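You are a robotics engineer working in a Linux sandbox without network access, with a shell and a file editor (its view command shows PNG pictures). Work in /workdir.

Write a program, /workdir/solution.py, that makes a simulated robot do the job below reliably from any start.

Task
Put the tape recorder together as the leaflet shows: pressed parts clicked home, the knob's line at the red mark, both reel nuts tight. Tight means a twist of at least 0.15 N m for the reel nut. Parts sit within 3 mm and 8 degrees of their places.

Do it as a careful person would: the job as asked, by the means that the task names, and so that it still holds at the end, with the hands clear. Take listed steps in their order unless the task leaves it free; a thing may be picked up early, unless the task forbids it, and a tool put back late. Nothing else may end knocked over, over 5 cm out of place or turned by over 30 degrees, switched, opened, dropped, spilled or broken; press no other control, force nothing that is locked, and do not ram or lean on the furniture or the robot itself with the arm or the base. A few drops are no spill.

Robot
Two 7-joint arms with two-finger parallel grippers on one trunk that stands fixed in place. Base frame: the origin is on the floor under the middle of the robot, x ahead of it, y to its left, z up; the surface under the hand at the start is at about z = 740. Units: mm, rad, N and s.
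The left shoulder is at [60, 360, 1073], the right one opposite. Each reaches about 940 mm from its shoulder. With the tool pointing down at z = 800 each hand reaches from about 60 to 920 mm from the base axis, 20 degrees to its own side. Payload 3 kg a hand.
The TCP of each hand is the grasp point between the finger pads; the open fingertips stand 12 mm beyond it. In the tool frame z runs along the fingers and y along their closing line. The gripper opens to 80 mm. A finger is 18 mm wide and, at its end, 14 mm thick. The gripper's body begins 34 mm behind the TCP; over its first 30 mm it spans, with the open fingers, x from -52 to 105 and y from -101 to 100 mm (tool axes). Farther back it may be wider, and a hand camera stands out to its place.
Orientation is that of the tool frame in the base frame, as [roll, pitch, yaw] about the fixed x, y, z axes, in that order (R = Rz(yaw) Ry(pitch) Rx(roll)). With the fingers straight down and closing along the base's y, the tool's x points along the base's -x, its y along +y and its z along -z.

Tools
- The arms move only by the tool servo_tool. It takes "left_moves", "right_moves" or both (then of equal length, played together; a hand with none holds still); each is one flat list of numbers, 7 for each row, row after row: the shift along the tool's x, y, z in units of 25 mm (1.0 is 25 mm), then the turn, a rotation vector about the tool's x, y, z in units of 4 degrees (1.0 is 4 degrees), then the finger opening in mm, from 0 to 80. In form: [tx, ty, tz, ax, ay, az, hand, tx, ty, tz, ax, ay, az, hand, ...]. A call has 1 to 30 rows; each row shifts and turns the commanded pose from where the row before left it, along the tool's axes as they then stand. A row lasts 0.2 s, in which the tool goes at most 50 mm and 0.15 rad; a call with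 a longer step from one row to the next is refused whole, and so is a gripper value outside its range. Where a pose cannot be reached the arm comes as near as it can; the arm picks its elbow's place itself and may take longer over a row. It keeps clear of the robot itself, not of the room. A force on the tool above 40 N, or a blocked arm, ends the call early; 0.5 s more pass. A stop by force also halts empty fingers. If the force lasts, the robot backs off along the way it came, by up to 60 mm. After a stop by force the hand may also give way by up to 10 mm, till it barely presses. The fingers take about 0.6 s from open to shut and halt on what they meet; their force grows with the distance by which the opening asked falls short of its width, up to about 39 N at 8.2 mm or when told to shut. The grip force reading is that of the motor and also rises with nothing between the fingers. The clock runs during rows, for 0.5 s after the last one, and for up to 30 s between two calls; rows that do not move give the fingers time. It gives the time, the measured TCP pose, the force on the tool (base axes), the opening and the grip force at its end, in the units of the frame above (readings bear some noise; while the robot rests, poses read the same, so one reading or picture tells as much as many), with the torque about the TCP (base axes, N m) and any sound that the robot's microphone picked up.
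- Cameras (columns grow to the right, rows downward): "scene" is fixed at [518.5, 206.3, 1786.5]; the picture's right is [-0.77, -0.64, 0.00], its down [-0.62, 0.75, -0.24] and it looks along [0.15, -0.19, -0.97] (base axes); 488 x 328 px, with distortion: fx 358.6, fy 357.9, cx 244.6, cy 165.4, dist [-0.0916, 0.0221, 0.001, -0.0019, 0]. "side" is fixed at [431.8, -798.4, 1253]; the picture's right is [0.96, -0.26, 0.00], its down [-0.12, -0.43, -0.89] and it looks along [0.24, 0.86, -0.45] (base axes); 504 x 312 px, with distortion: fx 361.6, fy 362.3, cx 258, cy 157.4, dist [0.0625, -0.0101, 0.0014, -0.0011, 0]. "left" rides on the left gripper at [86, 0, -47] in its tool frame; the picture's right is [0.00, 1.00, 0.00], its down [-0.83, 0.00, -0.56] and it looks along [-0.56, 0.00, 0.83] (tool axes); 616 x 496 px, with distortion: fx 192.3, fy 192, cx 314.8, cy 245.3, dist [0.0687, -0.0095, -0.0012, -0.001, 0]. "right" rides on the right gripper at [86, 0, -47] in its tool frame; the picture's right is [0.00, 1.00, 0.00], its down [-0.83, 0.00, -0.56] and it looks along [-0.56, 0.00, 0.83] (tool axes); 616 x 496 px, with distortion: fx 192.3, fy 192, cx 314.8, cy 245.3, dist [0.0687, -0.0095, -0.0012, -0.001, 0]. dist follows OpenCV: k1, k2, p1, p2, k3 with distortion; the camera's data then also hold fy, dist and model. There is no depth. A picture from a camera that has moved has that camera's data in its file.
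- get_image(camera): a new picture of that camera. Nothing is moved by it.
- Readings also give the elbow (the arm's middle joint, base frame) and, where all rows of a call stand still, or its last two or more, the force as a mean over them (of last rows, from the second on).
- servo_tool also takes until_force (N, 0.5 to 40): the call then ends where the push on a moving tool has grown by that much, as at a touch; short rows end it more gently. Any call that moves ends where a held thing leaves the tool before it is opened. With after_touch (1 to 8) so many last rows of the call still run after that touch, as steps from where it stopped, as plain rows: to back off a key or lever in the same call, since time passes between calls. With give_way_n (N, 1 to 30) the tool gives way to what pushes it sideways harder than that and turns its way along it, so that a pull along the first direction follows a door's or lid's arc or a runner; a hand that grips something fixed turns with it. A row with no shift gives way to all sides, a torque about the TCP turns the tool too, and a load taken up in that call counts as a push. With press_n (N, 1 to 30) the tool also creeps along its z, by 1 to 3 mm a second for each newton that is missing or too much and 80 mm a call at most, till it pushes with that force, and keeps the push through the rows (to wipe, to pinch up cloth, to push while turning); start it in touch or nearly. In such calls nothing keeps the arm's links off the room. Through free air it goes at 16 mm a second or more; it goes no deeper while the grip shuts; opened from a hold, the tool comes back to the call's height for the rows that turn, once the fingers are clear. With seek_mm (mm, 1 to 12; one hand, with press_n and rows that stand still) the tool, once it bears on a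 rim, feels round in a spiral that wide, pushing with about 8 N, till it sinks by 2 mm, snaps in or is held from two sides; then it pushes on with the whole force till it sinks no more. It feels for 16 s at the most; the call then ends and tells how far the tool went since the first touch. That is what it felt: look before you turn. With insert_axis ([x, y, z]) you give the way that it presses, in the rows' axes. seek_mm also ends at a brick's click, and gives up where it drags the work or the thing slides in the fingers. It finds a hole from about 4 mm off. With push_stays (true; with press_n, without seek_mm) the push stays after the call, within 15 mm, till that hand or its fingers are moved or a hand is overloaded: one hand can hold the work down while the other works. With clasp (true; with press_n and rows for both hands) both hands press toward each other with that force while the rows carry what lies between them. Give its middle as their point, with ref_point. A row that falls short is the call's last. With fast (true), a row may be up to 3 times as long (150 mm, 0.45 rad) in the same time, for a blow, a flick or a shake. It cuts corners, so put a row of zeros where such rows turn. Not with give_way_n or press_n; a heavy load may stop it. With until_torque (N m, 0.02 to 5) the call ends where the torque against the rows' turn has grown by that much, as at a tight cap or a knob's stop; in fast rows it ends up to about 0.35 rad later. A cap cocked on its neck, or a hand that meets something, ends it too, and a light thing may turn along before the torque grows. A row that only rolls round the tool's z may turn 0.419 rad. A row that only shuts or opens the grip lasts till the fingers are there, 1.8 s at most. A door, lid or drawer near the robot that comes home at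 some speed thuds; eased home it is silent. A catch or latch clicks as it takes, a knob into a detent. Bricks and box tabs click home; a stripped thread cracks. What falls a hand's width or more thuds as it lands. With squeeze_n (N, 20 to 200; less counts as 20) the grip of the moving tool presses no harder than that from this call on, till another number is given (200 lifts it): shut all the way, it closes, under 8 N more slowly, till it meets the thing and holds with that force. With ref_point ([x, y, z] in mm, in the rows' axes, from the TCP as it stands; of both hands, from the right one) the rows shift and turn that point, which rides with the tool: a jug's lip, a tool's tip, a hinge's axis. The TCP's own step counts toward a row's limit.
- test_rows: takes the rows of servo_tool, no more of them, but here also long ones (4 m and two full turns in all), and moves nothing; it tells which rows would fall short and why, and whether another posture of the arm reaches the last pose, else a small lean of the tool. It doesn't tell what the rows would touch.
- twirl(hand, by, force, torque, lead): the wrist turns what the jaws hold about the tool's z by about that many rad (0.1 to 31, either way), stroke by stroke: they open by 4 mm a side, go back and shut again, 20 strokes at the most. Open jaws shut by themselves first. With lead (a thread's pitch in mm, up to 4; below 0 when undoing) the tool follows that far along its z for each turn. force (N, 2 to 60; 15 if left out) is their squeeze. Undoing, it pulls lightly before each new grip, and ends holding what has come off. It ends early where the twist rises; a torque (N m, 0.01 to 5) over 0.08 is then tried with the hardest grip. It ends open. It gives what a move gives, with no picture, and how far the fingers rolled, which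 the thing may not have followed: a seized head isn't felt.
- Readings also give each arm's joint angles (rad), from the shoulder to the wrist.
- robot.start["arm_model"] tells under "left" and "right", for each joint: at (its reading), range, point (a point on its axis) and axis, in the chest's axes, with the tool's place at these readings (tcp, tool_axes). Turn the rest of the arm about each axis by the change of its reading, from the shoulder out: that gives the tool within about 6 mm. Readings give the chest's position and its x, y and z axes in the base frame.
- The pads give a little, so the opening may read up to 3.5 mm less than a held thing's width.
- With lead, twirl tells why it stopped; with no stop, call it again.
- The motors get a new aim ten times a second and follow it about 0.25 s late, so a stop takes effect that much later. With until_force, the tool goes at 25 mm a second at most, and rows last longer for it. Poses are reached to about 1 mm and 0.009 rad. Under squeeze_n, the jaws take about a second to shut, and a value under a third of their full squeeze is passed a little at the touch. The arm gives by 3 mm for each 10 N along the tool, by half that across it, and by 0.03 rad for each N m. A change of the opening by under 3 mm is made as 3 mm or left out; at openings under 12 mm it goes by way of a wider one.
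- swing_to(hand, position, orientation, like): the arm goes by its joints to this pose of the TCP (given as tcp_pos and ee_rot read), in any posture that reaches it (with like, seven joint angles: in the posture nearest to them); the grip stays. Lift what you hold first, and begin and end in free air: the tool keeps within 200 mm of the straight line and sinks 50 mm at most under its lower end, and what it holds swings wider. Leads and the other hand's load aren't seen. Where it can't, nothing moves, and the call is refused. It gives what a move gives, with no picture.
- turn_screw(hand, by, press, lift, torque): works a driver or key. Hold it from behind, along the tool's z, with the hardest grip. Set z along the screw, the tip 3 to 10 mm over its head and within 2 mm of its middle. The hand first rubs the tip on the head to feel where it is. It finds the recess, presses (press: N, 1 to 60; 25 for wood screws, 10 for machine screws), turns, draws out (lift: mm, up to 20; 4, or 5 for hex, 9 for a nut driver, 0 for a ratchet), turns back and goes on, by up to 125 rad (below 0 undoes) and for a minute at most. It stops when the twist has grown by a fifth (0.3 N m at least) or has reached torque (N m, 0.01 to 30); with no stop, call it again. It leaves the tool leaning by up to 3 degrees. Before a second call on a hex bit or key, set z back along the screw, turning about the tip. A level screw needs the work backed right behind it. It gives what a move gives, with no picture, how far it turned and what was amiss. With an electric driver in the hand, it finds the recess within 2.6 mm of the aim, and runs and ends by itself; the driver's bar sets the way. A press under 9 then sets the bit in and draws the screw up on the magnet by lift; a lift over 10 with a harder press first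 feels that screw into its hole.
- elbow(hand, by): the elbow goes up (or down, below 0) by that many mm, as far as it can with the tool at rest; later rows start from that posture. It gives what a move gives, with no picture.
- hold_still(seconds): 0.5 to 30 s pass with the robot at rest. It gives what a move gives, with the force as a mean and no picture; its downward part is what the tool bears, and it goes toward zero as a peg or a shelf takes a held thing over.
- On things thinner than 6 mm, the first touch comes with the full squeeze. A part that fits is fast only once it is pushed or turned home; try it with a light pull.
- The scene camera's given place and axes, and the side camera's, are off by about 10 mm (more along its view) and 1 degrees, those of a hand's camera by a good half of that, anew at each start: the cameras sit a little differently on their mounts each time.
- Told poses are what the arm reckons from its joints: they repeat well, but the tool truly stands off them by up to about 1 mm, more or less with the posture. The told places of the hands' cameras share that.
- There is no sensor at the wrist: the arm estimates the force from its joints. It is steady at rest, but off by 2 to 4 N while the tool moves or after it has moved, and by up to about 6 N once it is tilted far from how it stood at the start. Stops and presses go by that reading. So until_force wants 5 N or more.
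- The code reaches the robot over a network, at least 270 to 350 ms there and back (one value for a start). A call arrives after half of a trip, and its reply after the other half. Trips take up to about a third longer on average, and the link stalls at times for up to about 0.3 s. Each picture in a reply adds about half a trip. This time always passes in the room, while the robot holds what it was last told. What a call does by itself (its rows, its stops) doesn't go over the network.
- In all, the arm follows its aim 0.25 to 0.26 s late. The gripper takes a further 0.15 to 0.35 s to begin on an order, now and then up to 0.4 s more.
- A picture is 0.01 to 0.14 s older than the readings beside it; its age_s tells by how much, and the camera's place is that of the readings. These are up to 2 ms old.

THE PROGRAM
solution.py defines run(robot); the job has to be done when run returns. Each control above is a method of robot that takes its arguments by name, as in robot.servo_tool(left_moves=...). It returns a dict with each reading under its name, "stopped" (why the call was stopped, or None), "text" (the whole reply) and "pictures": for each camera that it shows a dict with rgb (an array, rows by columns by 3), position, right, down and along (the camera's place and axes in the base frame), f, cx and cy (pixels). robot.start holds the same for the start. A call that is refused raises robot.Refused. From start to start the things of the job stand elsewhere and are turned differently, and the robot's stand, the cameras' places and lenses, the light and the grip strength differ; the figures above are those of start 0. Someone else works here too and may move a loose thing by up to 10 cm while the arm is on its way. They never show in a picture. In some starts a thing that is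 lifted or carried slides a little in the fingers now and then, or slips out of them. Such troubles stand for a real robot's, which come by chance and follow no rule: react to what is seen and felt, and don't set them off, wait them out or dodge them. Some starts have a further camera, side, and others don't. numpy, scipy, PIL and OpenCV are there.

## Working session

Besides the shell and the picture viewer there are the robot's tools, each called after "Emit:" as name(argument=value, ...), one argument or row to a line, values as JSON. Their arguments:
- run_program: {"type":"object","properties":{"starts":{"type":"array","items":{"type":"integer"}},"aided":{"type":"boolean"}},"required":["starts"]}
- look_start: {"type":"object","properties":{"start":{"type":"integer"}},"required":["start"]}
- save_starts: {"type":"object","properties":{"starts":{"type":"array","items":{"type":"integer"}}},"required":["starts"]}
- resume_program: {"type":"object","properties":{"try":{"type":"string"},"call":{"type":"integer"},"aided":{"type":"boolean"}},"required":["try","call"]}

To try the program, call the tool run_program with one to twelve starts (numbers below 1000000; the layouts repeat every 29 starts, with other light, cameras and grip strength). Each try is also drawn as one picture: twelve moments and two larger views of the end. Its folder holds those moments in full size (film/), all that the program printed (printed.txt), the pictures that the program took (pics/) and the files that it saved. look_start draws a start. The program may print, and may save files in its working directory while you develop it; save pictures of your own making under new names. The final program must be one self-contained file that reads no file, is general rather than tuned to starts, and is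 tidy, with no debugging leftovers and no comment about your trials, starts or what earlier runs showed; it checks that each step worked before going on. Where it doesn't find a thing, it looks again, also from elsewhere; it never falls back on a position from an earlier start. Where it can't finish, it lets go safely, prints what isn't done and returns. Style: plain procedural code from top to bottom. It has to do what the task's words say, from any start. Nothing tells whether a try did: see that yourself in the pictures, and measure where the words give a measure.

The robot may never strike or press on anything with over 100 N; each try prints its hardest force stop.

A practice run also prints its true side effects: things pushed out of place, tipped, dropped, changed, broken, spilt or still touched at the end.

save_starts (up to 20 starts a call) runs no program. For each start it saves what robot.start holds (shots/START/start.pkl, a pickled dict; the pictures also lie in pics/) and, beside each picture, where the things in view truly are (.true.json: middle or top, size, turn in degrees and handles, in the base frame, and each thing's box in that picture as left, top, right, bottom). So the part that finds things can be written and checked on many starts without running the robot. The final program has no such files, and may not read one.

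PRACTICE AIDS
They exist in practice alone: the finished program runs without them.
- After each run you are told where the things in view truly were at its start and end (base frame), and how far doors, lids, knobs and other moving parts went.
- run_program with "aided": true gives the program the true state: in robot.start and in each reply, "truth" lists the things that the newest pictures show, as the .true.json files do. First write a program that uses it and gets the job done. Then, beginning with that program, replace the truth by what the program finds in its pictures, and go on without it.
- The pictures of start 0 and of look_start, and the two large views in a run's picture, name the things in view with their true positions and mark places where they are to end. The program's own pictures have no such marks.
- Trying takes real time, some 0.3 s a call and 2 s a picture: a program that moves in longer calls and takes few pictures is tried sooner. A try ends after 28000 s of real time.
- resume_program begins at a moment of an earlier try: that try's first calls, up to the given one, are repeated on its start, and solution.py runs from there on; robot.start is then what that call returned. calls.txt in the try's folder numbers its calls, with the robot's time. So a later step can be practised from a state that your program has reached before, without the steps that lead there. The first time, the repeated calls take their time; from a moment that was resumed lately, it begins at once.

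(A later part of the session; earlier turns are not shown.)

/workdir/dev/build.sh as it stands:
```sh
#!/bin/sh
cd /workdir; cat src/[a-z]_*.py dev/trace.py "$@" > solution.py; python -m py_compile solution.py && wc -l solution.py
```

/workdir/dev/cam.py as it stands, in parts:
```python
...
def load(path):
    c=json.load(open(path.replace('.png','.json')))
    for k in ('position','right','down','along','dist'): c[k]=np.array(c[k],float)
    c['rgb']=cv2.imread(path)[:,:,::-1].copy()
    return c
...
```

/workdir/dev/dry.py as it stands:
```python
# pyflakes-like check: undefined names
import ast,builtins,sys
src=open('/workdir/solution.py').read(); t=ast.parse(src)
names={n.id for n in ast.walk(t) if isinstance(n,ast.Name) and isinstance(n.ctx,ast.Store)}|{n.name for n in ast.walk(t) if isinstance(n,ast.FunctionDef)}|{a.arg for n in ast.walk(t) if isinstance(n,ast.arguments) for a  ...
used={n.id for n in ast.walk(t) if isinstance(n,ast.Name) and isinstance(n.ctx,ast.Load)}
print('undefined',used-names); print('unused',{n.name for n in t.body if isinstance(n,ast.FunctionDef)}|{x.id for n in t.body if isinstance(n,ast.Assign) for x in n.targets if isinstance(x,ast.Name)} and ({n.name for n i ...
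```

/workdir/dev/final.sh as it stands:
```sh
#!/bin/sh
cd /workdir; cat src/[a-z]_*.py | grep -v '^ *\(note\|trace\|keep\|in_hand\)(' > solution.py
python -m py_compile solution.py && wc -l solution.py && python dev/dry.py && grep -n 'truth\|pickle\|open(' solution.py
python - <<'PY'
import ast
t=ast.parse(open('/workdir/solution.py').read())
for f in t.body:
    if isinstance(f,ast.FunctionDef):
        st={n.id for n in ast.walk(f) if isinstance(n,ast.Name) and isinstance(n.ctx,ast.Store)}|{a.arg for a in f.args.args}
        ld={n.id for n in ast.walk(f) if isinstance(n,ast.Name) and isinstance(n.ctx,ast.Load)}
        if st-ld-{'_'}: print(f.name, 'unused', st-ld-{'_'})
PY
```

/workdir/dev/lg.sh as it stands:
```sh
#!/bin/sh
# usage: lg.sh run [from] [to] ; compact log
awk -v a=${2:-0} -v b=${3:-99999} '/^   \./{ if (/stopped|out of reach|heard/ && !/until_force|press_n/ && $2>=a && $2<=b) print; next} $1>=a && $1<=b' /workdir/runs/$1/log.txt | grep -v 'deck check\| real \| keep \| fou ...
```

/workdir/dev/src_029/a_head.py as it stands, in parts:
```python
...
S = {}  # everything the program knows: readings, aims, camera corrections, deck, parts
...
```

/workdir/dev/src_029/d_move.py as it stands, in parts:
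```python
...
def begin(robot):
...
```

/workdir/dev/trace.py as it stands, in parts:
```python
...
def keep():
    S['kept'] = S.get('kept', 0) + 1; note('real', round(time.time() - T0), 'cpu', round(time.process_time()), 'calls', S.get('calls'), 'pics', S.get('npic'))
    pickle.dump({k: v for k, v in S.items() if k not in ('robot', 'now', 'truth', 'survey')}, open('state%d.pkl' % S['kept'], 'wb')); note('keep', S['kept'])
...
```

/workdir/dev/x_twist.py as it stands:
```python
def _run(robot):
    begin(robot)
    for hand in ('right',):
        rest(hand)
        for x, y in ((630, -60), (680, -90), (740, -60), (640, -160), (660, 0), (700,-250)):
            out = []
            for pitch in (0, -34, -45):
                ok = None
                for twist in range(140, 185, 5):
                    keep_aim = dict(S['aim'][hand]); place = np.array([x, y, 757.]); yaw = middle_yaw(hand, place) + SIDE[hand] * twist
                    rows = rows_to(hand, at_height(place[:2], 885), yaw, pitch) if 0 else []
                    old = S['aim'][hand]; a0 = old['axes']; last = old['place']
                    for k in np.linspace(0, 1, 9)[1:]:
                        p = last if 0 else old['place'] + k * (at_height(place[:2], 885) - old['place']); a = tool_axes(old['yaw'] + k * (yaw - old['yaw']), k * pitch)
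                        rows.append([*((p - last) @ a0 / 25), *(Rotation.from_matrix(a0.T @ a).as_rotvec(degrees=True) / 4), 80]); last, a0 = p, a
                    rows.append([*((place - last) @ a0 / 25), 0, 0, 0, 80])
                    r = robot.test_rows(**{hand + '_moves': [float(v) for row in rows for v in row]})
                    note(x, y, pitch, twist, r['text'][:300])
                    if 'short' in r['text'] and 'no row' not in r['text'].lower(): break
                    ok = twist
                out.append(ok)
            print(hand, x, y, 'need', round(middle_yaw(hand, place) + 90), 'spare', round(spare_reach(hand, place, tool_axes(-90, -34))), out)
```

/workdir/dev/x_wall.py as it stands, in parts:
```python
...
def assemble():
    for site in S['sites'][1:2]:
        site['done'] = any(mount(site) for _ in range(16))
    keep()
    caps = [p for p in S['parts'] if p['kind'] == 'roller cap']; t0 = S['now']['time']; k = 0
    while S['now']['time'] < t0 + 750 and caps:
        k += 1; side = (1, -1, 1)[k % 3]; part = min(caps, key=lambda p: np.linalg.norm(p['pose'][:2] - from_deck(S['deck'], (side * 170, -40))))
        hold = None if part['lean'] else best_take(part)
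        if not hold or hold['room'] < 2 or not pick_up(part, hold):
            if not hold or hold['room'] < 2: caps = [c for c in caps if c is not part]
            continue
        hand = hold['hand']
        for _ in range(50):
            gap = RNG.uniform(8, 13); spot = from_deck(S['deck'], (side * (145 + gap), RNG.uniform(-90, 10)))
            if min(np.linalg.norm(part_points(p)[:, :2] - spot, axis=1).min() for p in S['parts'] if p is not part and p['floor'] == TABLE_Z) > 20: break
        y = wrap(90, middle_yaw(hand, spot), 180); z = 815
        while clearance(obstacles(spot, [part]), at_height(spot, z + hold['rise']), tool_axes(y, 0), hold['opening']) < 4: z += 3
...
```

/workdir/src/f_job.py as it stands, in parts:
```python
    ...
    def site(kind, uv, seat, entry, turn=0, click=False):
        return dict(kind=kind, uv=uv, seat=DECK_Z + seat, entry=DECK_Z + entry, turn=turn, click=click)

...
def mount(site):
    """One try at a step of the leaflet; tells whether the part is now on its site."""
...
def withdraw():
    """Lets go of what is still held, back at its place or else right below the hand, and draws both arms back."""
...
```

```bash
cd /workdir; grep -h 'knob slip\|true up\|in hand speed' runs/032_*/log.txt; for r in 150 157 153 146; do tail -1 runs/032_start$r/calls.txt; ls runs/032_start$r/state*; done; python - <<'EOF'
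s=open('dev/x_wall.py').read()
s=s.replace("""        if not hold or hold['room'] < 2 or not pick_up""","""        if hold: hold.update(end_yaw=hold['yaw'], end=hold['place'][:2])
        if not hold or hold['room'] < 2 or not pick_up""")
s=s.replace("""    for site in S['sites'][1:2]:
        site['done'] = any(mount(site) for _ in range(16))
    keep()
""","")
s+='''
def _run(robot):
    import glob
    begin(robot); aim = S['aim']
    d = min(glob.glob('/workdir/runs/032_start*'), key=lambda d: abs(float(open(d + '/calls.txt').read().strip().split('\\n')[-1].split()[1]) - robot.start['time']))
    S.update(pickle.load(open(sorted(glob.glob(d + '/state*.pkl'))[-1], 'rb'))); S['aim'] = aim; S['robot'] = robot; S['now'] = robot.start
    assemble(); withdraw()
'''
open('dev/x_wall.py','w').write(s)
EOF
dev/build.sh dev/x_wall.py
```

```text
386 in hand speed knob TRUTH err [ 0.2 -0.5] 1.5 tilt 0 z 846.0 expected z 845.5
386 knob slip 0.3 TRUTH err [ 0.2 -0.5] 1.8 tilt 0 z 846.0
404 true up speed knob -1.0 TRUTH err [-0.5 -0.9] 0.7 tilt 0 z 822.0
441 in hand speed knob TRUTH err [0.4 0.7] -0.5 tilt 0 z 846.0 expected z 845.6
441 knob slip -0.7 TRUTH err [0.4 0.7] -1.1 tilt 0 z 846.0
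458 true up speed knob -0.7 TRUTH err [0.  0.4] -1.1 tilt 0 z 822.0
442 in hand speed knob TRUTH err [-0.6 -0.2] -0.7 tilt 0 z 847.0 expected z 846.3
442 knob slip -0.3 TRUTH err [-0.6 -0.2] -1.0 tilt 0 z 847.0
461 true up speed knob 1.3 TRUTH err [-0.3 -0.3] 0.6 tilt 0 z 822.0
449 in hand speed knob TRUTH err [-0.7  0.4] -2.1 tilt 0 z 847.0 expected z 846.7
449 knob slip 2.7 TRUTH err [-0.7  0.4] 0.6 tilt 0 z 847.0
463 true up speed knob -0.6 TRUTH err [-0.1  0.2] -1.6 tilt 0 z 822.0
213 472.9 s servo_tool
runs/032_start150/state1.pkl
runs/032_start150/state2.pkl
223 481.6 s servo_tool
runs/032_start157/state1.pkl
runs/032_start157/state2.pkl
234 506.3 s servo_tool
runs/032_start153/state1.pkl
runs/032_start153/state2.pkl
194 417.4 s servo_tool
runs/032_start146/state1.pkl
runs/032_start146/state2.pkl
1872 solution.py
```

Emit:
resume_program(
  try="032_start150",
  call=213,
  aided=true,
)

```text
start 150: the program ran to its end; ended at 1269 s after 345 calls; force stops 0; side effects: none; picture: runs/033_start150/film.png
truly, at the start (base frame, mm): tape recorder middle [864.0, 65.0, 792.0], turned -89.0 degrees; reel platter middle [899.0, 307.0, 745.0], turned 148.0 degrees; full reel middle [830.0, -227.0, 746.0], turned -122.0 degrees; guide roller middle [755.0, 248.0, 747.0], turned -53.0 degrees; reel platter middle [601.0, 49.0, 745.0], turned 105.0 degrees; empty reel middle [749.0, 368.0, 746.0], turned 177.0 degrees; guide roller middle [646.0, 380.0, 747.0], turned 155.0 degrees; pinch roller middle [605.0, -110.0, 747.0], turned 83.0 degrees; reel nut middle [640.0, 319.0, 748.0], turned 113.0 degrees; reel nut middle [602.0, -185.0, 748.0], turned -71.0 degrees; roller cap middle [696.0, -266.0, 746.0], turned -168.0 degrees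; roller cap middle [651.0, -168.0, 746.0], turned -136.0 degrees; roller cap middle [684.0, 5.0, 746.0], turned -18.0 degrees; head block middle [633.0, 157.0, 749.0], turned 81.0 degrees; head cover middle [702.0, 154.0, 752.0], turned -130.0 degrees; speed knob middle [712.0, -136.0, 748.0], turned 31.0 degrees
truly, at the end (base frame, mm): tape recorder middle [709.0, 64.0, 792.0], turned -90.0 degrees; reel platter middle [899.0, 307.0, 745.0], turned 148.0 degrees; full reel middle [830.0, -227.0, 746.0], turned -122.0 degrees; guide roller middle [779.0, 271.0, 747.0], turned -143.0 degrees; reel platter middle [709.0, -185.0, 745.0], turned 125.0 degrees; empty reel middle [749.0, 368.0, 746.0], turned 177.0 degrees; guide roller middle [646.0, 380.0, 747.0], turned 155.0 degrees; pinch roller middle [604.0, -140.0, 747.0], turned 43.0 degrees; reel nut middle [640.0, 319.0, 748.0], turned 113.0 degrees; reel nut middle [625.0, -260.0, 748.0], turned -72.0 degrees; roller cap middle [696.0, -266.0, 746.0], turned -168.0 degrees; roller cap middle [830.0, 267.0, 746.0], turned -112.0 degrees; roller cap middle [654.0, -155.0, 746.0], turned -88.0 degrees; head block middle [601.0, 266.0, 749.0], turned 51.0 degrees; head cover middle [686.0, 270.0, 752.0], turned 165.0 degrees; speed knob middle [626.0, 142.0, 822.0], turned -90.0 degrees
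```

```bash
cd /workdir; W=170 dev/lg.sh 033_start150 | grep -v 'stances\|places\|examined'
```

```text
479 confirm roller cap 0.93 [-0. -0.5] 0 E [ 0.3 -0.7] 0.0 tilt 0 z 746.0
486 took roller cap miss [-0.7 -0.3 -0.1] w 13.0 [0. 0. 0.]
 . 491.8 r p[660.1, 178.4, 884.1] F[-2.3, -0.8, 1.3] w13.0 right hand out of reach, approached as far as the arm can: row 24 (row 24: the arm is stretched; short by 18.0 
655 WALL -1 true gap -71.7 0 mine -71.1 0
655 shift roller cap left [670. 135. -0.] 0 [730. 290.27] yaw -70 -110 0 0 2
660 confirm roller cap 0.65 [-0.1 0.5] 0 E [-0.7 0.2] 0.0 tilt 0 z 818.0
668 took roller cap miss [-0.1 -0.2 0.4] w 13.2 [0. 0. 0.]
676 put roller cap -0.3
680 confirm roller cap 0.65 [-0.5 0.4] 0 E [-0.5 0.7] 0.0 tilt 0 z 746.0
680 WALL done 1 82 0
692 confirm roller cap 0.95 [ 0.6 -0.2] 0 E [ 0.7 -0.1] 0.0 tilt 0 z 746.0
700 took roller cap miss [-0.5 -0.2 -0.6] w 13.0 [0. 0. 0.]
734 WALL 1 true gap 12.3 0 mine 12.3 0
734 shift roller cap right [618. -93. 0.] 0 [ 650. -164.73] yaw -90 -40 -34 -34 6
741 confirm roller cap 0.0 [0. 0.] 0 E [0.2 0. ] 0.0 tilt 0 z 746.0
750 took roller cap miss [ 0.2 0.5 -0.1] w 12.7 [ 0. -0. 0.]
758 put roller cap -0.1
761 confirm roller cap 0.93 [1.3 0.3] 0 E [1.3 0.5] 0.0 tilt 0 z 746.0
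761 WALL done 1 84 0
770 confirm roller cap 0.86 [-0.9 -1. ] 0 E [ 0.4 -0.5] 0.0 tilt 0 z 746.0
778 took roller cap miss [0.3 0.3 0.3] w 13.2 [0. 0. 0.]
808 WALL 1 true gap 10.6 0 mine 9.9 0
808 shift roller cap right [705. -91. 0.] 0 [ 655. -154.73] yaw -90 -50 -34 -34 4
815 confirm roller cap 0.74 [-0.2 -0.1] 0 E [0.1 0.5] 0.0 tilt 0 z 746.0
825 took roller cap miss [-0.1 0.4 0.3] w 12.7 [ 0. -10. 0.]
836 put roller cap -0.3
839 confirm roller cap 0.86 [-0.3 -0.6] 0 E [0.7 0.7] 0.0 tilt 0 z 746.0
839 WALL done 1 74 0
849 confirm roller cap 0.71 [-0.7 -0.8] 0 E [-1.2 -0.1] 0.0 tilt 0 z 746.0
856 took roller cap miss [-0. -0.5 -0.6] w 13.2 [0. 0. 0.]
889 WALL -1 true gap 12.4 0 mine 12.0 180
889 shift roller cap left [707. 221. -0.] 180 [830. 265.27] yaw 90 90 -30 -30 2
904 confirm roller cap 0.0 [0. 0.] 0 E [ 0.1 -0.4] 0.0 tilt 0 z 746.0
912 took roller cap miss [-0. -0.1 -0. ] w 13.0 [0. 0. 0.]
920 put roller cap 0.1
952 WALL done 1 59 0
963 confirm roller cap 0.91 [-0.3 -0.6] 0 E [0.4 0. ] 0.0 tilt 0 z 746.0
969 took roller cap miss [ 0.3 -0.1 -0.1] w 12.7 [0. 0. 0.]
996 WALL 1 true gap 10.9 0 mine 10.2 0
996 shift roller cap right [674. -91. 0.] 0 [ 655. -154.73] yaw -90 -70 -38 -38 2
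1003 confirm roller cap 0.98 [ 0.3 -0.2] 0 E [0.7 0.5] 0.0 tilt 0 z 746.0
1013 took roller cap miss [0.3 0.1 0.3] w 12.7 [ 0. -10. 0.]
1024 put roller cap -0.1
1027 confirm roller cap 0.78 [ 0.2 -0.6] 0 E [ 0.2 -0.3] 0.0 tilt 0 z 746.0
1027 WALL done 1 74 0
1036 confirm roller cap 0.77 [-0.3 0.1] 0 E [-0.1 -0.2] 0.0 tilt 0 z 746.0
1043 took roller cap miss [-0.3 -0.2 -0.3] w 12.7 [0. 0. 0.]
1072 WALL 1 true gap 10.1 0 mine 9.4 0
1072 shift roller cap right [640. -90. 0.] 0 [ 625. -174.73] yaw -90 -50 -45 -45 2
1079 confirm roller cap 0.51 [-0.1 -0.4] 0 E [0.2 0.3] 0.0 tilt 0 z 746.0
1089 took roller cap miss [ 0.5 -0.3 1.5] w 12.7 [ 0. -10. 0.]
1100 put roller cap -0.3
1103 confirm roller cap 1.0 [0.2 0.4] 0 E [0.2 0.7] 0.0 tilt 0 z 746.0
1103 WALL done 1 94 0
1114 confirm roller cap 0.52 [ 0.6 -0. ] 0 E [ 0.3 -0.6] 0.0 tilt 0 z 746.0
1123 took roller cap miss [-0.4 -0.5 -0.3] w 12.7 [0. 0. 0.]
1156 WALL -1 true gap 12.5 0 mine 12.5 0
1156 shift roller cap left [715. 221. 0.] 0 [830. 265.27] yaw 90 90 -30 -30 2
1168 confirm roller cap 0.0 [0. 0.] 0 E [0.2 0. ] 0.0 tilt 0 z 746.0
1176 took roller cap miss [ 0.5 -0.3 -0.1] w 12.7 [-0. 0. 0.]
1184 put roller cap 0.1
1188 confirm roller cap 0.74 [0.2 0.8] 0 E [ 0.2 -0.9] 0.0 tilt 0 z 746.0
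1188 WALL done 1 59 0
1199 confirm roller cap 0.98 [ 0.1 -0.5] 0 E [0.3 0.2] 0.0 tilt 0 z 746.0
1205 took roller cap miss [0.3 0.2 0.1] w 13.3 [0. 0. 0.]
1232 WALL 1 true gap 13.7 0 mine 13.3 0
1232 shift roller cap right [695. -95. -0.] 0 [ 655. -154.73] yaw -90 -60 -30 -30 3
1239 confirm roller cap 0.0 [0. 0.] 0 E [-0.1 0.4] 0.0 tilt 0 z 746.0
1249 took roller cap miss [ 0.1 -1. -0.1] w 12.7 [ -0. -10. 0.]
1260 put roller cap -0.3
1263 confirm roller cap 0.85 [-0.5 0.1] 0 E [0.5 0.4] 0.0 tilt 0 z 746.0
1263 WALL done 1 74 0
```

```bash
cd /workdir && dev/final.sh; grep -n '#' solution.py | grep -v '^[0-9]*:# ---' | cut -c1-200; awk 'length>150' solution.py | wc -l; grep -n 'note\|trace\|keep(\|in_hand\|snapshot' solution.py; diff dev/solution_028.py solution.py | grep -c '^[<>]'
```

```text
1764 solution.py
undefined set()
unused set()
14:# The deck's frame: u runs to the right as seen from its front, v to its back.
27:S = {}  # everything the program knows: readings, aims, camera corrections, deck, parts
246:# Hues as (log red/green, log green/blue) under white light.
251:# Mixes of red, green and blue that fall off at a part's outline and that shadows on the table hardly change.
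255:KINDS = {  # number, hue, length, width, height
260:    'head block': (1, 'green', 47, 12, 19),  # its top; the heads stand out 10 mm in front of that
267:GLOSSY = ('head block', 'reel nut')  # their sides mirror the table, so only the top is looked for
270:HOLLOW = ('head block', 'head cover', 'speed knob', 'reel nut', 'roller cap')  # the others are alike above and below
273:PERIOD = {'head block': 360, 'speed knob': 360, 'head cover': 180, 'full reel': 120, 'empty reel': 120}  # the others look alike all round
282:        warmth = a + b - 0.08 * view['dark']  # shadows are lit by the wooden table
343:        elif hue == 'plain' and floor > TABLE_Z:  # on the grey plate only the round edge shows
436:            # x[3] is the width by which blur seems to swell or shrink the outline
576:    unsure = length > 3 * height or kind == 'reel nut' and floor > TABLE_Z  # shadows and reflections mislead the rough place
599:# A hand's attitude is a yaw (0: camera towards the robot) and a pitch about the closing line (above 0: camera lower).
603:INNER_REACH = 485.0  # nearer to the shoulder the upper arm stands upright, and the arm may pass into its mirrored posture
682:            if 'left the tool' in S['now']['text']:  # the fingers get time to shut, so that their opening shows it
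802:        aside = np.array(S['now'][hand + '_force'][:2])  # the arm strains sideways under a push, which would jam the part
827:GRIP_RISE = 13.7  # the TCP's height over the surface that a part is taken from
828:REEL_GRIP = 59.0  # the radius at which a reel is taken by its rim
855:    S['doubtful'] = at_height(cells[pale], TABLE_Z + 70)  # grey things can't be told from shadows, and may be tall
1010:    squat = part['kind'] == 'reel nut' and part['lean'] == 180  # it needs a pitch that only the table's edge gives room for
1121:NUT_TORQUE = 0.25  # N m
1122:NUT_TRAVEL = 38  # rad from the thread's start to the reel
1123:NUT_DRAG = 1.5  # a nut takes its reel along a little as it gets tight
1224:    part['pose'] = np.r_[seen[:2], pose[2] + (0 if kind in REELS else turn)]  # a reel's spokes are read better from above
1266:            score *= 0.4 if foreign.query(rough[:2])[0] < 12 else 1  # other things on the table may have the same colour
1279:    doubt = 0.06 * part.get('misfits', 0) - (0 if part.get('fell') else 0.15)  # how much less likely it is to be upright
1363:    unmoved = part.pop('unmoved', False)  # found at the same place from above: a poor close view needn't stop the pick
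1541:    hold['turn'] -= 0.6 * slip  # this slanted view is about as sure as the grip
1591:    lowest = site['seat'] + GRIP_RISE + 3.5  # fingertips that touched the reel would turn it
1597:        by = -2 if early == 2 else 14 if rolled < NUT_TRAVEL else 6  # a nut that jams early is backed off a little
1606:            set_grip(hand, 0)  # a last short turn with the whole grip, which slips before the thread can suffer
1760:    except Exception as trouble:  # whatever went wrong, the hands let go safely
0
182
```

Emit:
run_program(
  starts=[233,235,237,239,240,242,244,246,248,250,252,253],
)

```text
start 233: the program ran to its end; ended at 1413 s after 569 calls; force stops 0; side effects: none; picture: runs/034_start233/film.png
truly, at the start (base frame, mm): tape recorder middle [883.0, 26.0, 792.0], turned -97.0 degrees; reel platter middle [687.0, -28.0, 745.0], turned 81.0 degrees; full reel middle [838.0, -261.0, 746.0], turned -91.0 degrees; guide roller middle [626.0, 254.0, 747.0], turned -25.0 degrees; reel platter middle [620.0, -167.0, 745.0], turned 149.0 degrees; empty reel middle [799.0, 283.0, 746.0], turned -74.0 degrees; guide roller middle [564.0, 141.0, 747.0], turned -174.0 degrees; pinch roller middle [600.0, 316.0, 747.0], turned 28.0 degrees; reel nut middle [674.0, 248.0, 748.0], turned 142.0 degrees; reel nut middle [590.0, -270.0, 748.0], turned 162.0 degrees; roller cap middle [697.0, 49.0, 746.0], turned -88.0 degrees; roller cap middle [764.0, -174.0, 746.0], turned -102.0 degrees; roller cap middle [692.0, -224.0, 746.0], turned 145.0 degrees; head block middle [616.0, 112.0, 749.0], turned -74.0 degrees; head cover middle [726.0, -293.0, 752.0], turned -157.0 degrees; speed knob middle [698.0, -167.0, 748.0], turned 93.0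 degrees
truly, at the end (base frame, mm): tape recorder middle [710.0, 28.0, 792.0], turned -90.0 degrees; reel platter middle [752.0, 100.0, 817.0], turned 80.0 degrees; full reel middle [752.0, 99.0, 828.0], turned -91.0 degrees; guide roller middle [660.0, 147.0, 819.0], turned -7.0 degrees; reel platter middle [752.0, -44.0, 817.0], turned 148.0 degrees; empty reel middle [751.0, -45.0, 828.0], turned -92.0 degrees; guide roller middle [659.0, -89.0, 819.0], turned -175.0 degrees; pinch roller middle [635.0, -30.0, 819.0], turned 27.0 degrees; reel nut middle [752.0, 100.0, 841.0], turned 131.0 degrees; reel nut middle [751.0, -44.0, 841.0], turned 141.0 degrees; roller cap middle [660.0, 146.0, 833.0], turned 12.0 degrees; roller cap middle [636.0, -30.0, 833.0], turned -103.0 degrees; roller cap middle [659.0, -90.0, 833.0], turned 145.0 degrees; head block middle [652.0, 40.0, 822.0], turned -90.0 degrees; head cover middle [652.0, 40.0, 824.0], turned -91.0 degrees; speed knob middle [626.0, 107.0, 822.0], turned -91.0 degrees
The tape recorder is put together.

start 235: the program ran to its end; ended at 1423 s after 562 calls; force stops 0; side effects: none; picture: runs/034_start235/film.png
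truly, at the start (base frame, mm): tape recorder middle [871.0, 13.0, 792.0], turned -90.0 degrees; reel platter middle [931.0, 247.0, 745.0], turned 119.0 degrees; full reel middle [854.0, -268.0, 746.0], turned -25.0 degrees; guide roller middle [661.0, 162.0, 747.0], turned 30.0 degrees; reel platter middle [710.0, -109.0, 745.0], turned -80.0 degrees; empty reel middle [780.0, 247.0, 746.0], turned -85.0 degrees; guide roller middle [724.0, 142.0, 747.0], turned -75.0 degrees; pinch roller middle [601.0, 170.0, 747.0], turned -22.0 degrees; reel nut middle [675.0, 303.0, 748.0], turned -83.0 degrees; reel nut middle [709.0, -279.0, 748.0], turned 128.0 degrees; roller cap middle [730.0, -226.0, 746.0], turned -169.0 degrees; roller cap middle [727.0, 26.0, 746.0], turned -19.0 degrees; roller cap middle [659.0, -51.0, 746.0], turned 59.0 degrees; head block middle [618.0, 297.0, 749.0], turned 146.0 degrees; head cover middle [645.0, 13.0, 752.0], turned 167.0 degrees; speed knob middle [718.0, -29.0, 748.0], turned -111.0 degrees
truly, at the end (base frame, mm): tape recorder middle [709.0, 13.0, 792.0], turned -90.0 degrees; reel platter middle [751.0, 84.0, 817.0], turned 29.0 degrees; full reel middle [752.0, 85.0, 828.0], turned 31.0 degrees; guide roller middle [659.0, 130.0, 819.0], turned -29.0 degrees; reel platter middle [751.0, -59.0, 817.0], turned 10.0 degrees; empty reel middle [751.0, -60.0, 828.0], turned -90.0 degrees; guide roller middle [659.0, -105.0, 819.0], turned 48.0 degrees; pinch roller middle [635.0, -45.0, 819.0], turned -52.0 degrees; reel nut middle [751.0, 85.0, 841.0], turned -96.0 degrees; reel nut middle [751.0, -59.0, 841.0], turned 109.0 degrees; roller cap middle [659.0, -105.0, 833.0], turned 131.0 degrees; roller cap middle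 [659.0, 131.0, 833.0], turned 101.0 degrees; roller cap middle [635.0, -45.0, 833.0], turned 178.0 degrees; head block middle [651.0, 25.0, 822.0], turned -90.0 degrees; head cover middle [651.0, 25.0, 824.0], turned 90.0 degrees; speed knob middle [625.0, 91.0, 822.0], turned -90.0 degrees
The tape recorder is put together.

start 237: the program ran to its end; ended at 1377 s after 521 calls; force stops 0; side effects: none; picture: runs/034_start237/film.png
truly, at the start (base frame, mm): tape recorder middle [864.0, 65.0, 792.0], turned -89.0 degrees; reel platter middle [899.0, 307.0, 745.0], turned 148.0 degrees; full reel middle [830.0, -227.0, 746.0], turned -122.0 degrees; guide roller middle [755.0, 248.0, 747.0], turned -53.0 degrees; reel platter middle [601.0, 49.0, 745.0], turned 105.0 degrees; empty reel middle [749.0, 368.0, 746.0], turned 177.0 degrees; guide roller middle [646.0, 380.0, 747.0], turned 155.0 degrees; pinch roller middle [605.0, -110.0, 747.0], turned 83.0 degrees; reel nut middle [640.0, 319.0, 748.0], turned 113.0 degrees; reel nut middle [602.0, -185.0, 748.0], turned -71.0 degrees; roller cap middle [696.0, -266.0, 746.0], turned -168.0 degrees; roller cap middle [651.0, -168.0, 746.0], turned -136.0 degrees; roller cap middle [684.0, 5.0, 746.0], turned -18.0 degrees; head block middle [633.0, 157.0, 749.0], turned 81.0 degrees; head cover middle [702.0, 154.0, 752.0], turned -130.0 degrees; speed knob middle [712.0, -136.0, 748.0], turned 31.0 degrees
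truly, at the end (base frame, mm): tape recorder middle [710.0, 65.0, 792.0], turned -90.0 degrees; full reel middle [752.0, 136.0, 828.0], turned -90.0 degrees; guide roller middle [661.0, -54.0, 819.0], turned -114.0 degrees; reel platter middle [753.0, -7.0, 817.0], turned 105.0 degrees; empty reel middle [752.0, -7.0, 828.0], turned 150.0 degrees; guide roller middle [660.0, 183.0, 819.0], turned 67.0 degrees; pinch roller middle [636.0, 6.0, 819.0], turned 53.0 degrees; reel nut middle [752.0, 137.0, 841.0], turned 96.0 degrees; reel nut middle [752.0, -7.0, 841.0], turned -88.0 degrees; roller cap middle [661.0, -53.0, 833.0], turned -168.0 degrees; roller cap middle [636.0, 7.0, 833.0], turned -166.0 degrees; roller cap middle [660.0, 183.0, 833.0], turned -108.0 degrees; head block middle [652.0, 77.0, 822.0], turned -89.0 degrees; head cover middle [652.0, 77.0, 824.0], turned 90.0 degrees; speed knob middle [626.0, 143.0, 822.0], turned -89.0 degrees; tall block middle [618.0, 482.0, 780.0], turned -92.0 degrees
The tape recorder is put together.

start 239: the program ran to its end; ended at 1478 s after 611 calls; force stops 0; side effects: none; picture: runs/034_start239/film.png
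truly, at the start (base frame, mm): tape recorder middle [879.0, -54.0, 792.0], turned 92.0 degrees; reel platter middle [674.0, 201.0, 745.0], turned -115.0 degrees; full reel middle [738.0, -321.0, 746.0], turned -176.0 degrees; guide roller middle [596.0, 142.0, 747.0], turned 164.0 degrees; reel platter middle [676.0, 70.0, 745.0], turned -140.0 degrees; empty reel middle [885.0, 208.0, 746.0], turned -86.0 degrees; guide roller middle [658.0, -126.0, 747.0], turned 10.0 degrees; pinch roller middle [700.0, -39.0, 747.0], turned -39.0 degrees; reel nut middle [732.0, 272.0, 748.0], turned 132.0 degrees; reel nut middle [624.0, -275.0, 748.0], turned 115.0 degrees; roller cap middle [733.0, -154.0, 746.0], turned -109.0 degrees; roller cap middle [712.0, -111.0, 746.0], turned -105.0 degrees; roller cap middle [687.0, -171.0, 746.0], turned 157.0 degrees; head block middle [624.0, 280.0, 749.0], turned -34.0 degrees; head cover middle [584.0, -145.0, 752.0], turned 130.0 degrees; speed knob middle [600.0, -40.0, 748.0], turned -177.0 degrees
truly, at the end (base frame, mm): tape recorder middle [678.0, -53.0, 792.0], turned 90.0 degrees; reel platter middle [637.0, 19.0, 817.0], turned -116.0 degrees; full reel middle [635.0, -125.0, 828.0], turned -150.0 degrees; guide roller middle [728.0, 64.0, 819.0], turned -138.0 degrees; reel platter middle [636.0, -125.0, 817.0], turned 160.0 degrees; empty reel middle [637.0, 18.0, 828.0], turned -28.0 degrees; guide roller middle [727.0, -172.0, 819.0], turned 42.0 degrees; pinch roller middle [752.0, 4.0, 819.0], turned -129.0 degrees; reel nut middle [636.0, 19.0, 841.0], turned -3.0 degrees; reel nut middle [635.0, -125.0, 841.0], turned 97.0 degrees; roller cap middle [752.0, 4.0, 833.0], turned -80.0 degrees; roller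 cap middle [729.0, 64.0, 833.0], turned 164.0 degrees; roller cap middle [727.0, -172.0, 833.0], turned -174.0 degrees; head block middle [736.0, -66.0, 822.0], turned 90.0 degrees; head cover middle [736.0, -66.0, 824.0], turned 89.0 degrees; speed knob middle [761.0, -132.0, 822.0], turned 91.0 degrees
The tape recorder is put together.

start 240: the program ran to its end; ended at 1339 s after 513 calls; force stops 0; side effects: none; picture: runs/034_start240/film.png
truly, at the start (base frame, mm): tape recorder middle [894.0, 115.0, 792.0], turned -88.0 degrees; reel platter middle [610.0, 322.0, 745.0], turned -110.0 degrees; full reel middle [870.0, -140.0, 746.0], turned -155.0 degrees; guide roller middle [676.0, 86.0, 747.0], turned -10.0 degrees; reel platter middle [649.0, -83.0, 745.0], turned -74.0 degrees; empty reel middle [808.0, 358.0, 746.0], turned -90.0 degrees; guide roller middle [723.0, 152.0, 747.0], turned -104.0 degrees; pinch roller middle [617.0, 398.0, 747.0], turned 99.0 degrees; reel nut middle [692.0, 338.0, 748.0], turned -132.0 degrees; reel nut middle [714.0, -100.0, 748.0], turned 76.0 degrees; roller cap middle [651.0, -206.0, 746.0], turned 22.0 degrees; roller cap middle [713.0, 247.0, 746.0], turned -58.0 degrees; roller cap middle [597.0, 132.0, 746.0], turned -75.0 degrees; head block middle [640.0, 226.0, 749.0], turned -80.0 degrees; head cover middle [742.0, -206.0, 752.0], turned -57.0 degrees; speed knob middle [635.0, 96.0, 748.0], turned -106.0 degrees
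truly, at the end (base frame, mm): tape recorder middle [708.0, 113.0, 792.0], turned -90.0 degrees; reel platter middle [750.0, 185.0, 817.0], turned -111.0 degrees; full reel middle [750.0, 184.0, 828.0], turned -89.0 degrees; guide roller middle [657.0, -5.0, 819.0], turned 47.0 degrees; reel platter middle [750.0, 40.0, 817.0], turned -134.0 degrees; empty reel middle [750.0, 40.0, 828.0], turned -90.0 degrees; guide roller middle [658.0, 231.0, 819.0], turned -164.0 degrees; pinch roller middle [633.0, 55.0, 819.0], turned 98.0 degrees; reel nut middle [750.0, 184.0, 841.0], turned 63.0 degrees; reel nut middle [750.0, 40.0, 841.0], turned 60.0 degrees; roller cap middle [657.0, -5.0, 833.0], turned 22.0 degrees; roller cap middle [658.0, 231.0, 833.0], turned 2.0 degrees; roller cap middle [634.0, 55.0, 833.0], turned -27.0 degrees; head block middle [650.0, 125.0, 822.0], turned -90.0 degrees; head cover middle [650.0, 125.0, 824.0], turned 90.0 degrees; speed knob middle [624.0, 191.0, 822.0], turned -90.0 degrees
The tape recorder is put together.

start 242: the program ran to its end; ended at 1559 s after 620 calls; force stops 0; side effects: none; picture: runs/034_start242/film.png
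truly, at the start (base frame, mm): tape recorder middle [851.0, 79.0, 792.0], turned -93.0 degrees; reel platter middle [666.0, 186.0, 745.0], turned 14.0 degrees; full reel middle [785.0, -180.0, 746.0], turned -102.0 degrees; guide roller middle [633.0, 366.0, 747.0], turned 51.0 degrees; reel platter middle [628.0, -82.0, 745.0], turned 74.0 degrees; empty reel middle [821.0, 314.0, 746.0], turned -94.0 degrees; guide roller middle [614.0, 261.0, 747.0], turned 176.0 degrees; pinch roller middle [659.0, 93.0, 747.0], turned 178.0 degrees; reel nut middle [652.0, 292.0, 748.0], turned -179.0 degrees; reel nut middle [631.0, -259.0, 748.0], turned -19.0 degrees; roller cap middle [703.0, 37.0, 746.0], turned -93.0 degrees; roller cap middle [886.0, -136.0, 746.0], turned 84.0 degrees; roller cap middle [579.0, -142.0, 746.0], turned 121.0 degrees; head block middle [567.0, 350.0, 749.0], turned -68.0 degrees; head cover middle [631.0, 28.0, 752.0], turned -115.0 degrees; speed knob middle [554.0, -46.0, 748.0], turned 88.0 degrees
truly, at the end (base frame, mm): tape recorder middle [708.0, 79.0, 792.0], turned -90.0 degrees; reel platter middle [750.0, 151.0, 817.0], turned -46.0 degrees; full reel middle [749.0, 152.0, 828.0], turned 150.0 degrees; guide roller middle [658.0, 197.0, 819.0], turned -40.0 degrees; reel platter middle [750.0, 7.0, 817.0], turned 45.0 degrees; empty reel middle [750.0, 6.0, 828.0], turned -92.0 degrees; guide roller middle [658.0, -39.0, 819.0], turned -145.0 degrees; pinch roller middle [634.0, 21.0, 819.0], turned 179.0 degrees; reel nut middle [750.0, 151.0, 841.0], turned 163.0 degrees; reel nut middle [750.0, 7.0, 841.0], turned -32.0 degrees; roller cap middle [658.0, 197.0, 833.0], turned -152.0 degrees; roller cap middle [634.0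, 21.0, 833.0], turned 55.0 degrees; roller cap middle [658.0, -39.0, 833.0], turned -179.0 degrees; head block middle [650.0, 91.0, 822.0], turned -90.0 degrees; head cover middle [650.0, 91.0, 824.0], turned -90.0 degrees; speed knob middle [624.0, 157.0, 822.0], turned -87.0 degrees
The tape recorder is put together.

start 244: the program ran to its end; ended at 1705 s after 664 calls; force stops 0; side effects: none; picture: runs/034_start244/film.png
truly, at the start (base frame, mm): tape recorder middle [876.0, 19.0, 792.0], turned -90.0 degrees; reel platter middle [661.0, 199.0, 745.0], turned 172.0 degrees; full reel middle [797.0, -211.0, 746.0], turned -83.0 degrees; guide roller middle [662.0, 126.0, 747.0], turned 128.0 degrees; reel platter middle [722.0, -93.0, 745.0], turned -90.0 degrees; empty reel middle [861.0, 277.0, 746.0], turned -82.0 degrees; guide roller middle [591.0, 281.0, 747.0], turned -14.0 degrees; pinch roller middle [675.0, 5.0, 747.0], turned -37.0 degrees; reel nut middle [746.0, 324.0, 748.0], turned 169.0 degrees; reel nut middle [618.0, -190.0, 748.0], turned -37.0 degrees; roller cap middle [706.0, 82.0, 746.0], turned 123.0 degrees; roller cap middle [678.0, -195.0, 746.0], turned -151.0 degrees; roller cap middle [600.0, -239.0, 746.0], turned -13.0 degrees; head block middle [602.0, -51.0, 749.0], turned -156.0 degrees; head cover middle [592.0, 88.0, 752.0], turned 163.0 degrees; speed knob middle [585.0, -127.0, 748.0], turned -159.0 degrees
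truly, at the end (base frame, mm): tape recorder middle [709.0, 19.0, 792.0], turned -90.0 degrees; reel platter middle [751.0, 91.0, 817.0], turned 99.0 degrees; full reel middle [751.0, 90.0, 828.0], turned -92.0 degrees; guide roller middle [660.0, -99.0, 819.0], turned -129.0 degrees; reel platter middle [752.0, -52.0, 817.0], turned 90.0 degrees; empty reel middle [751.0, -53.0, 828.0], turned -91.0 degrees; guide roller middle [658.0, 137.0, 819.0], turned -5.0 degrees; pinch roller middle [635.0, -39.0, 819.0], turned -96.0 degrees; reel nut middle [750.0, 91.0, 841.0], turned 62.0 degrees; reel nut middle [751.0, -53.0, 841.0], turned -53.0 degrees; roller cap middle [658.0, 137.0, 833.0], turned 3.0 degrees; roller cap middle [635.0, -39.0, 833.0], turned -120.0 degrees; roller cap middle [660.0, -99.0, 833.0], turned -12.0 degrees; head block middle [651.0, 31.0, 822.0], turned -89.0 degrees; head cover middle [651.0, 31.0, 824.0], turned -90.0 degrees; speed knob middle [624.0, 97.0, 822.0], turned -89.0 degrees
The tape recorder is put together.

start 246: the program ran to its end; ended at 1921 s after 792 calls; force stops 1, the hardest at 40 N; side effects: none; picture: runs/034_start246/film.png
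truly, at the start (base frame, mm): tape recorder middle [872.0, 50.0, 792.0], turned -94.0 degrees; reel platter middle [626.0, 98.0, 745.0], turned 124.0 degrees; full reel middle [853.0, -217.0, 746.0], turned -85.0 degrees; guide roller middle [645.0, 186.0, 747.0], turned 119.0 degrees; reel platter middle [593.0, -262.0, 745.0], turned -85.0 degrees; empty reel middle [789.0, 302.0, 746.0], turned 25.0 degrees; guide roller middle [712.0, 99.0, 747.0], turned -97.0 degrees; pinch roller middle [736.0, -166.0, 747.0], turned 125.0 degrees; reel nut middle [672.0, 326.0, 748.0], turned -115.0 degrees; reel nut middle [670.0, -224.0, 748.0], turned 70.0 degrees; roller cap middle [718.0, 63.0, 746.0], turned -140.0 degrees; roller cap middle [690.0, -288.0, 746.0], turned 17.0 degrees; roller cap middle [616.0, -39.0, 746.0], turned -69.0 degrees; head block middle [614.0, -178.0, 749.0], turned 75.0 degrees; head cover middle [691.0, -27.0, 752.0], turned -85.0 degrees; speed knob middle [713.0, -109.0, 748.0], turned -111.0 degrees
truly, at the end (base frame, mm): tape recorder middle [709.0, 50.0, 792.0], turned -90.0 degrees; reel platter middle [752.0, 123.0, 817.0], turned 94.0 degrees; full reel middle [751.0, 122.0, 828.0], turned -87.0 degrees; guide roller middle [659.0, 168.0, 819.0], turned 90.0 degrees; reel platter middle [751.0, -22.0, 817.0], turned -85.0 degrees; empty reel middle [752.0, -21.0, 828.0], turned 30.0 degrees; guide roller middle [659.0, -68.0, 819.0], turned -157.0 degrees; pinch roller middle [635.0, -8.0, 819.0], turned 67.0 degrees; reel nut middle [752.0, 122.0, 841.0], turned -133.0 degrees; reel nut middle [751.0, -22.0, 841.0], turned 51.0 degrees; roller cap middle [660.0, 168.0, 833.0], turned 140.0 degrees; roller cap middle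 [659.0, -68.0, 833.0], turned 17.0 degrees; roller cap middle [635.0, -8.0, 833.0], turned 2.0 degrees; head block middle [651.0, 62.0, 822.0], turned -89.0 degrees; head cover middle [651.0, 62.0, 824.0], turned -90.0 degrees; speed knob middle [626.0, 128.0, 822.0], turned -89.0 degrees
The tape recorder is put together.

start 248: the program ran to its end; ended at 1334 s after 528 calls; force stops 0; side effects: none; picture: runs/034_start248/film.png
truly, at the start (base frame, mm): tape recorder middle [855.0, 10.0, 792.0], turned -90.0 degrees; reel platter middle [685.0, 88.0, 745.0], turned 118.0 degrees; full reel middle [857.0, -264.0, 746.0], turned -130.0 degrees; guide roller middle [690.0, 171.0, 747.0], turned 157.0 degrees; reel platter middle [621.0, -305.0, 745.0], turned 92.0 degrees; empty reel middle [826.0, 271.0, 746.0], turned 137.0 degrees; guide roller middle [718.0, 12.0, 747.0], turned 36.0 degrees; pinch roller middle [636.0, 181.0, 747.0], turned 26.0 degrees; reel nut middle [610.0, 260.0, 748.0], turned 16.0 degrees; reel nut middle [698.0, -205.0, 748.0], turned -39.0 degrees; roller cap middle [606.0, -175.0, 746.0], turned 2.0 degrees; roller cap middle [665.0, -3.0, 746.0], turned 166.0 degrees; roller cap middle [579.0, 37.0, 746.0], turned -29.0 degrees; head block middle [672.0, -55.0, 749.0], turned 14.0 degrees; head cover middle [594.0, -125.0, 752.0], turned 1.0 degrees; speed knob middle [613.0, -54.0, 748.0], turned -99.0 degrees
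truly, at the end (base frame, mm): tape recorder middle [708.0, 9.0, 792.0], turned -90.0 degrees; reel platter middle [751.0, 80.0, 817.0], turned 27.0 degrees; full reel middle [751.0, 80.0, 828.0], turned -91.0 degrees; guide roller middle [659.0, 127.0, 819.0], turned 126.0 degrees; reel platter middle [750.0, -63.0, 817.0], turned 92.0 degrees; empty reel middle [749.0, -63.0, 828.0], turned 150.0 degrees; guide roller middle [658.0, -109.0, 819.0], turned -84.0 degrees; pinch roller middle [634.0, -49.0, 819.0], turned 64.0 degrees; reel nut middle [751.0, 81.0, 841.0], turned -5.0 degrees; reel nut middle [750.0, -63.0, 841.0], turned -53.0 degrees; roller cap middle [657.0, -109.0, 833.0], turned 2.0 degrees; roller cap middle [634.0, -49.0, 833.0], turned -105.0 degrees; roller cap middle [659.0, 127.0, 833.0], turned 1.0 degrees; head block middle [650.0, 21.0, 822.0], turned -90.0 degrees; head cover middle [650.0, 21.0, 824.0], turned -91.0 degrees; speed knob middle [625.0, 88.0, 822.0], turned -91.0 degrees
The tape recorder is put together.

start 250: the program ran to its end; ended at 1346 s after 527 calls; force stops 0; side effects: none; picture: runs/034_start250/film.png
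truly, at the start (base frame, mm): tape recorder middle [873.0, -31.0, 792.0], turned -89.0 degrees; reel platter middle [602.0, -5.0, 745.0], turned 23.0 degrees; full reel middle [815.0, -267.0, 746.0], turned -88.0 degrees; guide roller middle [675.0, 239.0, 747.0], turned 123.0 degrees; reel platter middle [657.0, -247.0, 745.0], turned -126.0 degrees; empty reel middle [793.0, 206.0, 746.0], turned -91.0 degrees; guide roller middle [676.0, 68.0, 747.0], turned -113.0 degrees; pinch roller middle [678.0, 143.0, 747.0], turned -88.0 degrees; reel nut middle [618.0, 220.0, 748.0], turned -30.0 degrees; reel nut middle [803.0, -376.0, 748.0], turned 76.0 degrees; roller cap middle [683.0, -63.0, 746.0], turned 21.0 degrees; roller cap middle [695.0, -185.0, 746.0], turned 163.0 degrees; roller cap middle [652.0, -156.0, 746.0], turned -125.0 degrees; head block middle [684.0, 15.0, 749.0], turned -163.0 degrees; head cover middle [609.0, -349.0, 752.0], turned -13.0 degrees; speed knob middle [708.0, -104.0, 748.0], turned -74.0 degrees
truly, at the end (base frame, mm): tape recorder middle [712.0, -31.0, 792.0], turned -90.0 degrees; reel platter middle [755.0, 41.0, 817.0], turned -37.0 degrees; full reel middle [754.0, 40.0, 828.0], turned -92.0 degrees; guide roller middle [663.0, 88.0, 819.0], turned 123.0 degrees; reel platter middle [754.0, -103.0, 817.0], turned -127.0 degrees; empty reel middle [754.0, -104.0, 828.0], turned -91.0 degrees; guide roller middle [661.0, -148.0, 819.0], turned 164.0 degrees; pinch roller middle [638.0, -88.0, 819.0], turned -58.0 degrees; reel nut middle [755.0, 41.0, 841.0], turned -45.0 degrees; reel nut middle [754.0, -103.0, 841.0], turned 87.0 degrees; roller cap middle [663.0, 88.0, 833.0], turned 81.0 degrees; roller cap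 middle [661.0, -148.0, 833.0], turned -167.0 degrees; roller cap middle [638.0, -88.0, 833.0], turned -125.0 degrees; head block middle [654.0, -18.0, 822.0], turned -91.0 degrees; head cover middle [654.0, -18.0, 824.0], turned -90.0 degrees; speed knob middle [629.0, 48.0, 822.0], turned -90.0 degrees
The tape recorder is put together.

start 252: the program ran to its end; ended at 1491 s after 576 calls; force stops 0; side effects: none; picture: runs/034_start252/film.png
truly, at the start (base frame, mm): tape recorder middle [899.0, 78.0, 792.0], turned -84.0 degrees; reel platter middle [674.0, 389.0, 745.0], turned -115.0 degrees; full reel middle [869.0, -188.0, 746.0], turned -118.0 degrees; guide roller middle [676.0, 297.0, 747.0], turned -51.0 degrees; reel platter middle [632.0, -10.0, 745.0], turned 119.0 degrees; empty reel middle [803.0, 319.0, 746.0], turned 85.0 degrees; guide roller middle [660.0, -156.0, 747.0], turned -162.0 degrees; pinch roller middle [590.0, 85.0, 747.0], turned -157.0 degrees; reel nut middle [699.0, 235.0, 748.0], turned -158.0 degrees; reel nut middle [710.0, -90.0, 748.0], turned -60.0 degrees; roller cap middle [642.0, 167.0, 746.0], turned -70.0 degrees; roller cap middle [722.0, 164.0, 746.0], turned -31.0 degrees; roller cap middle [588.0, -71.0, 746.0], turned -106.0 degrees; head block middle [605.0, 238.0, 749.0], turned 173.0 degrees; head cover middle [718.0, 47.0, 752.0], turned 71.0 degrees; speed knob middle [684.0, -212.0, 748.0], turned 139.0 degrees
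truly, at the end (base frame, mm): tape recorder middle [713.0, 76.0, 792.0], turned -90.0 degrees; reel platter middle [755.0, 148.0, 817.0], turned 156.0 degrees; full reel middle [754.0, 149.0, 828.0], turned 151.0 degrees; guide roller middle [663.0, 193.0, 819.0], turned -39.0 degrees; reel platter middle [755.0, 4.0, 817.0], turned 122.0 degrees; empty reel middle [755.0, 4.0, 828.0], turned 151.0 degrees; guide roller middle [663.0, -42.0, 819.0], turned 165.0 degrees; pinch roller middle [639.0, 18.0, 819.0], turned 150.0 degrees; reel nut middle [755.0, 148.0, 841.0], turned -154.0 degrees; reel nut middle [755.0, 4.0, 841.0], turned -165.0 degrees; roller cap middle [663.0, 194.0, 833.0], turned -99.0 degrees; roller cap middle [639.0, 18.0, 833.0], turned 17.0 degrees; roller cap middle [663.0, -42.0, 833.0], turned -136.0 degrees; head block middle [655.0, 88.0, 822.0], turned -90.0 degrees; head cover middle [655.0, 88.0, 824.0], turned 90.0 degrees; speed knob middle [629.0, 154.0, 822.0], turned -95.0 degrees
The tape recorder is put together.

start 253: the program ran to its end; ended at 1412 s after 591 calls; force stops 0; side effects: none; picture: runs/034_start253/film.png
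truly, at the start (base frame, mm): tape recorder middle [877.0, -24.0, 792.0], turned -83.0 degrees; reel platter middle [576.0, 211.0, 745.0], turned -88.0 degrees; full reel middle [774.0, -274.0, 746.0], turned -11.0 degrees; guide roller middle [600.0, 34.0, 747.0], turned 169.0 degrees; reel platter middle [643.0, -312.0, 745.0], turned -89.0 degrees; empty reel middle [934.0, 233.0, 746.0], turned 77.0 degrees; guide roller middle [655.0, 73.0, 747.0], turned -139.0 degrees; pinch roller middle [585.0, -12.0, 747.0], turned 75.0 degrees; reel nut middle [816.0, 230.0, 748.0], turned 10.0 degrees; reel nut middle [628.0, -147.0, 748.0], turned -147.0 degrees; roller cap middle [656.0, 215.0, 746.0], turned -74.0 degrees; roller cap middle [669.0, -244.0, 746.0], turned 120.0 degrees; roller cap middle [596.0, -78.0, 746.0], turned -135.0 degrees; head block middle [704.0, 265.0, 749.0], turned 6.0 degrees; head cover middle [696.0, -15.0, 752.0], turned -139.0 degrees; speed knob middle [695.0, -84.0, 748.0], turned 143.0 degrees
truly, at the end (base frame, mm): tape recorder middle [710.0, -23.0, 792.0], turned -90.0 degrees; reel platter middle [753.0, 50.0, 817.0], turned -83.0 degrees; full reel middle [753.0, 49.0, 828.0], turned 31.0 degrees; guide roller middle [660.0, -140.0, 819.0], turned -1.0 degrees; reel platter middle [752.0, -95.0, 817.0], turned -54.0 degrees; empty reel middle [752.0, -95.0, 828.0], turned 31.0 degrees; guide roller middle [660.0, 95.0, 819.0], turned -156.0 degrees; pinch roller middle [636.0, -81.0, 819.0], turned 44.0 degrees; reel nut middle [752.0, 49.0, 841.0], turned -7.0 degrees; reel nut middle [752.0, -95.0, 841.0], turned -106.0 degrees; roller cap middle [660.0, 95.0, 833.0], turned -74.0 degrees; roller cap middle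 [660.0, -141.0, 833.0], turned 119.0 degrees; roller cap middle [636.0, -81.0, 833.0], turned -165.0 degrees; head block middle [652.0, -11.0, 822.0], turned -90.0 degrees; head cover middle [652.0, -11.0, 824.0], turned 90.0 degrees; speed knob middle [626.0, 55.0, 822.0], turned -89.0 degrees
The tape recorder is put together.
```

```bash
cd /workdir && cp solution.py dev/solution_034.py && rm -rf dev/src_034 && cp -r src dev/src_034; ls runs/034_start246 runs/034_start246/film; head -c 600 runs/034_start246/pics/050_*.json; head -3 runs/034_start246/calls.txt; cat runs/034_*/printed.txt | sort | uniq -c; for r in runs/034_*; do echo $r $(ls $r/pics/*.png | wc -l) $(grep -c twirl $r/calls.txt) $(grep -c swing $r/calls.txt); done
```

```text
runs/034_start246:
calls.txt
film
film.png
pics
printed.txt
solution.py

runs/034_start246/film:
00_0s.png
01_76s.png
02_110s.png
03_187s.png
04_295s.png
05_415s.png
06_653s.png
07_857s.png
08_1058s.png
09_1308s.png
10_1534s.png
11_1921s.png
1 4.8 s servo_tool
2 5.1 s get_image
3 5.6 s get_image
     12 The tape recorder is put together.
runs/034_start233 111 6 0
runs/034_start235 103 7 0
runs/034_start237 105 6 0
runs/034_start239 127 7 0
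runs/034_start240 106 6 0
runs/034_start242 130 6 0
runs/034_start244 137 7 0
runs/034_start246 168 6 0
runs/034_start248 105 6 0
runs/034_start250 95 6 0
runs/034_start252 123 6 0
runs/034_start253 107 6 0head: cannot open 'runs/034_start246/pics/050_*.json' for reading: No such file or directory
```

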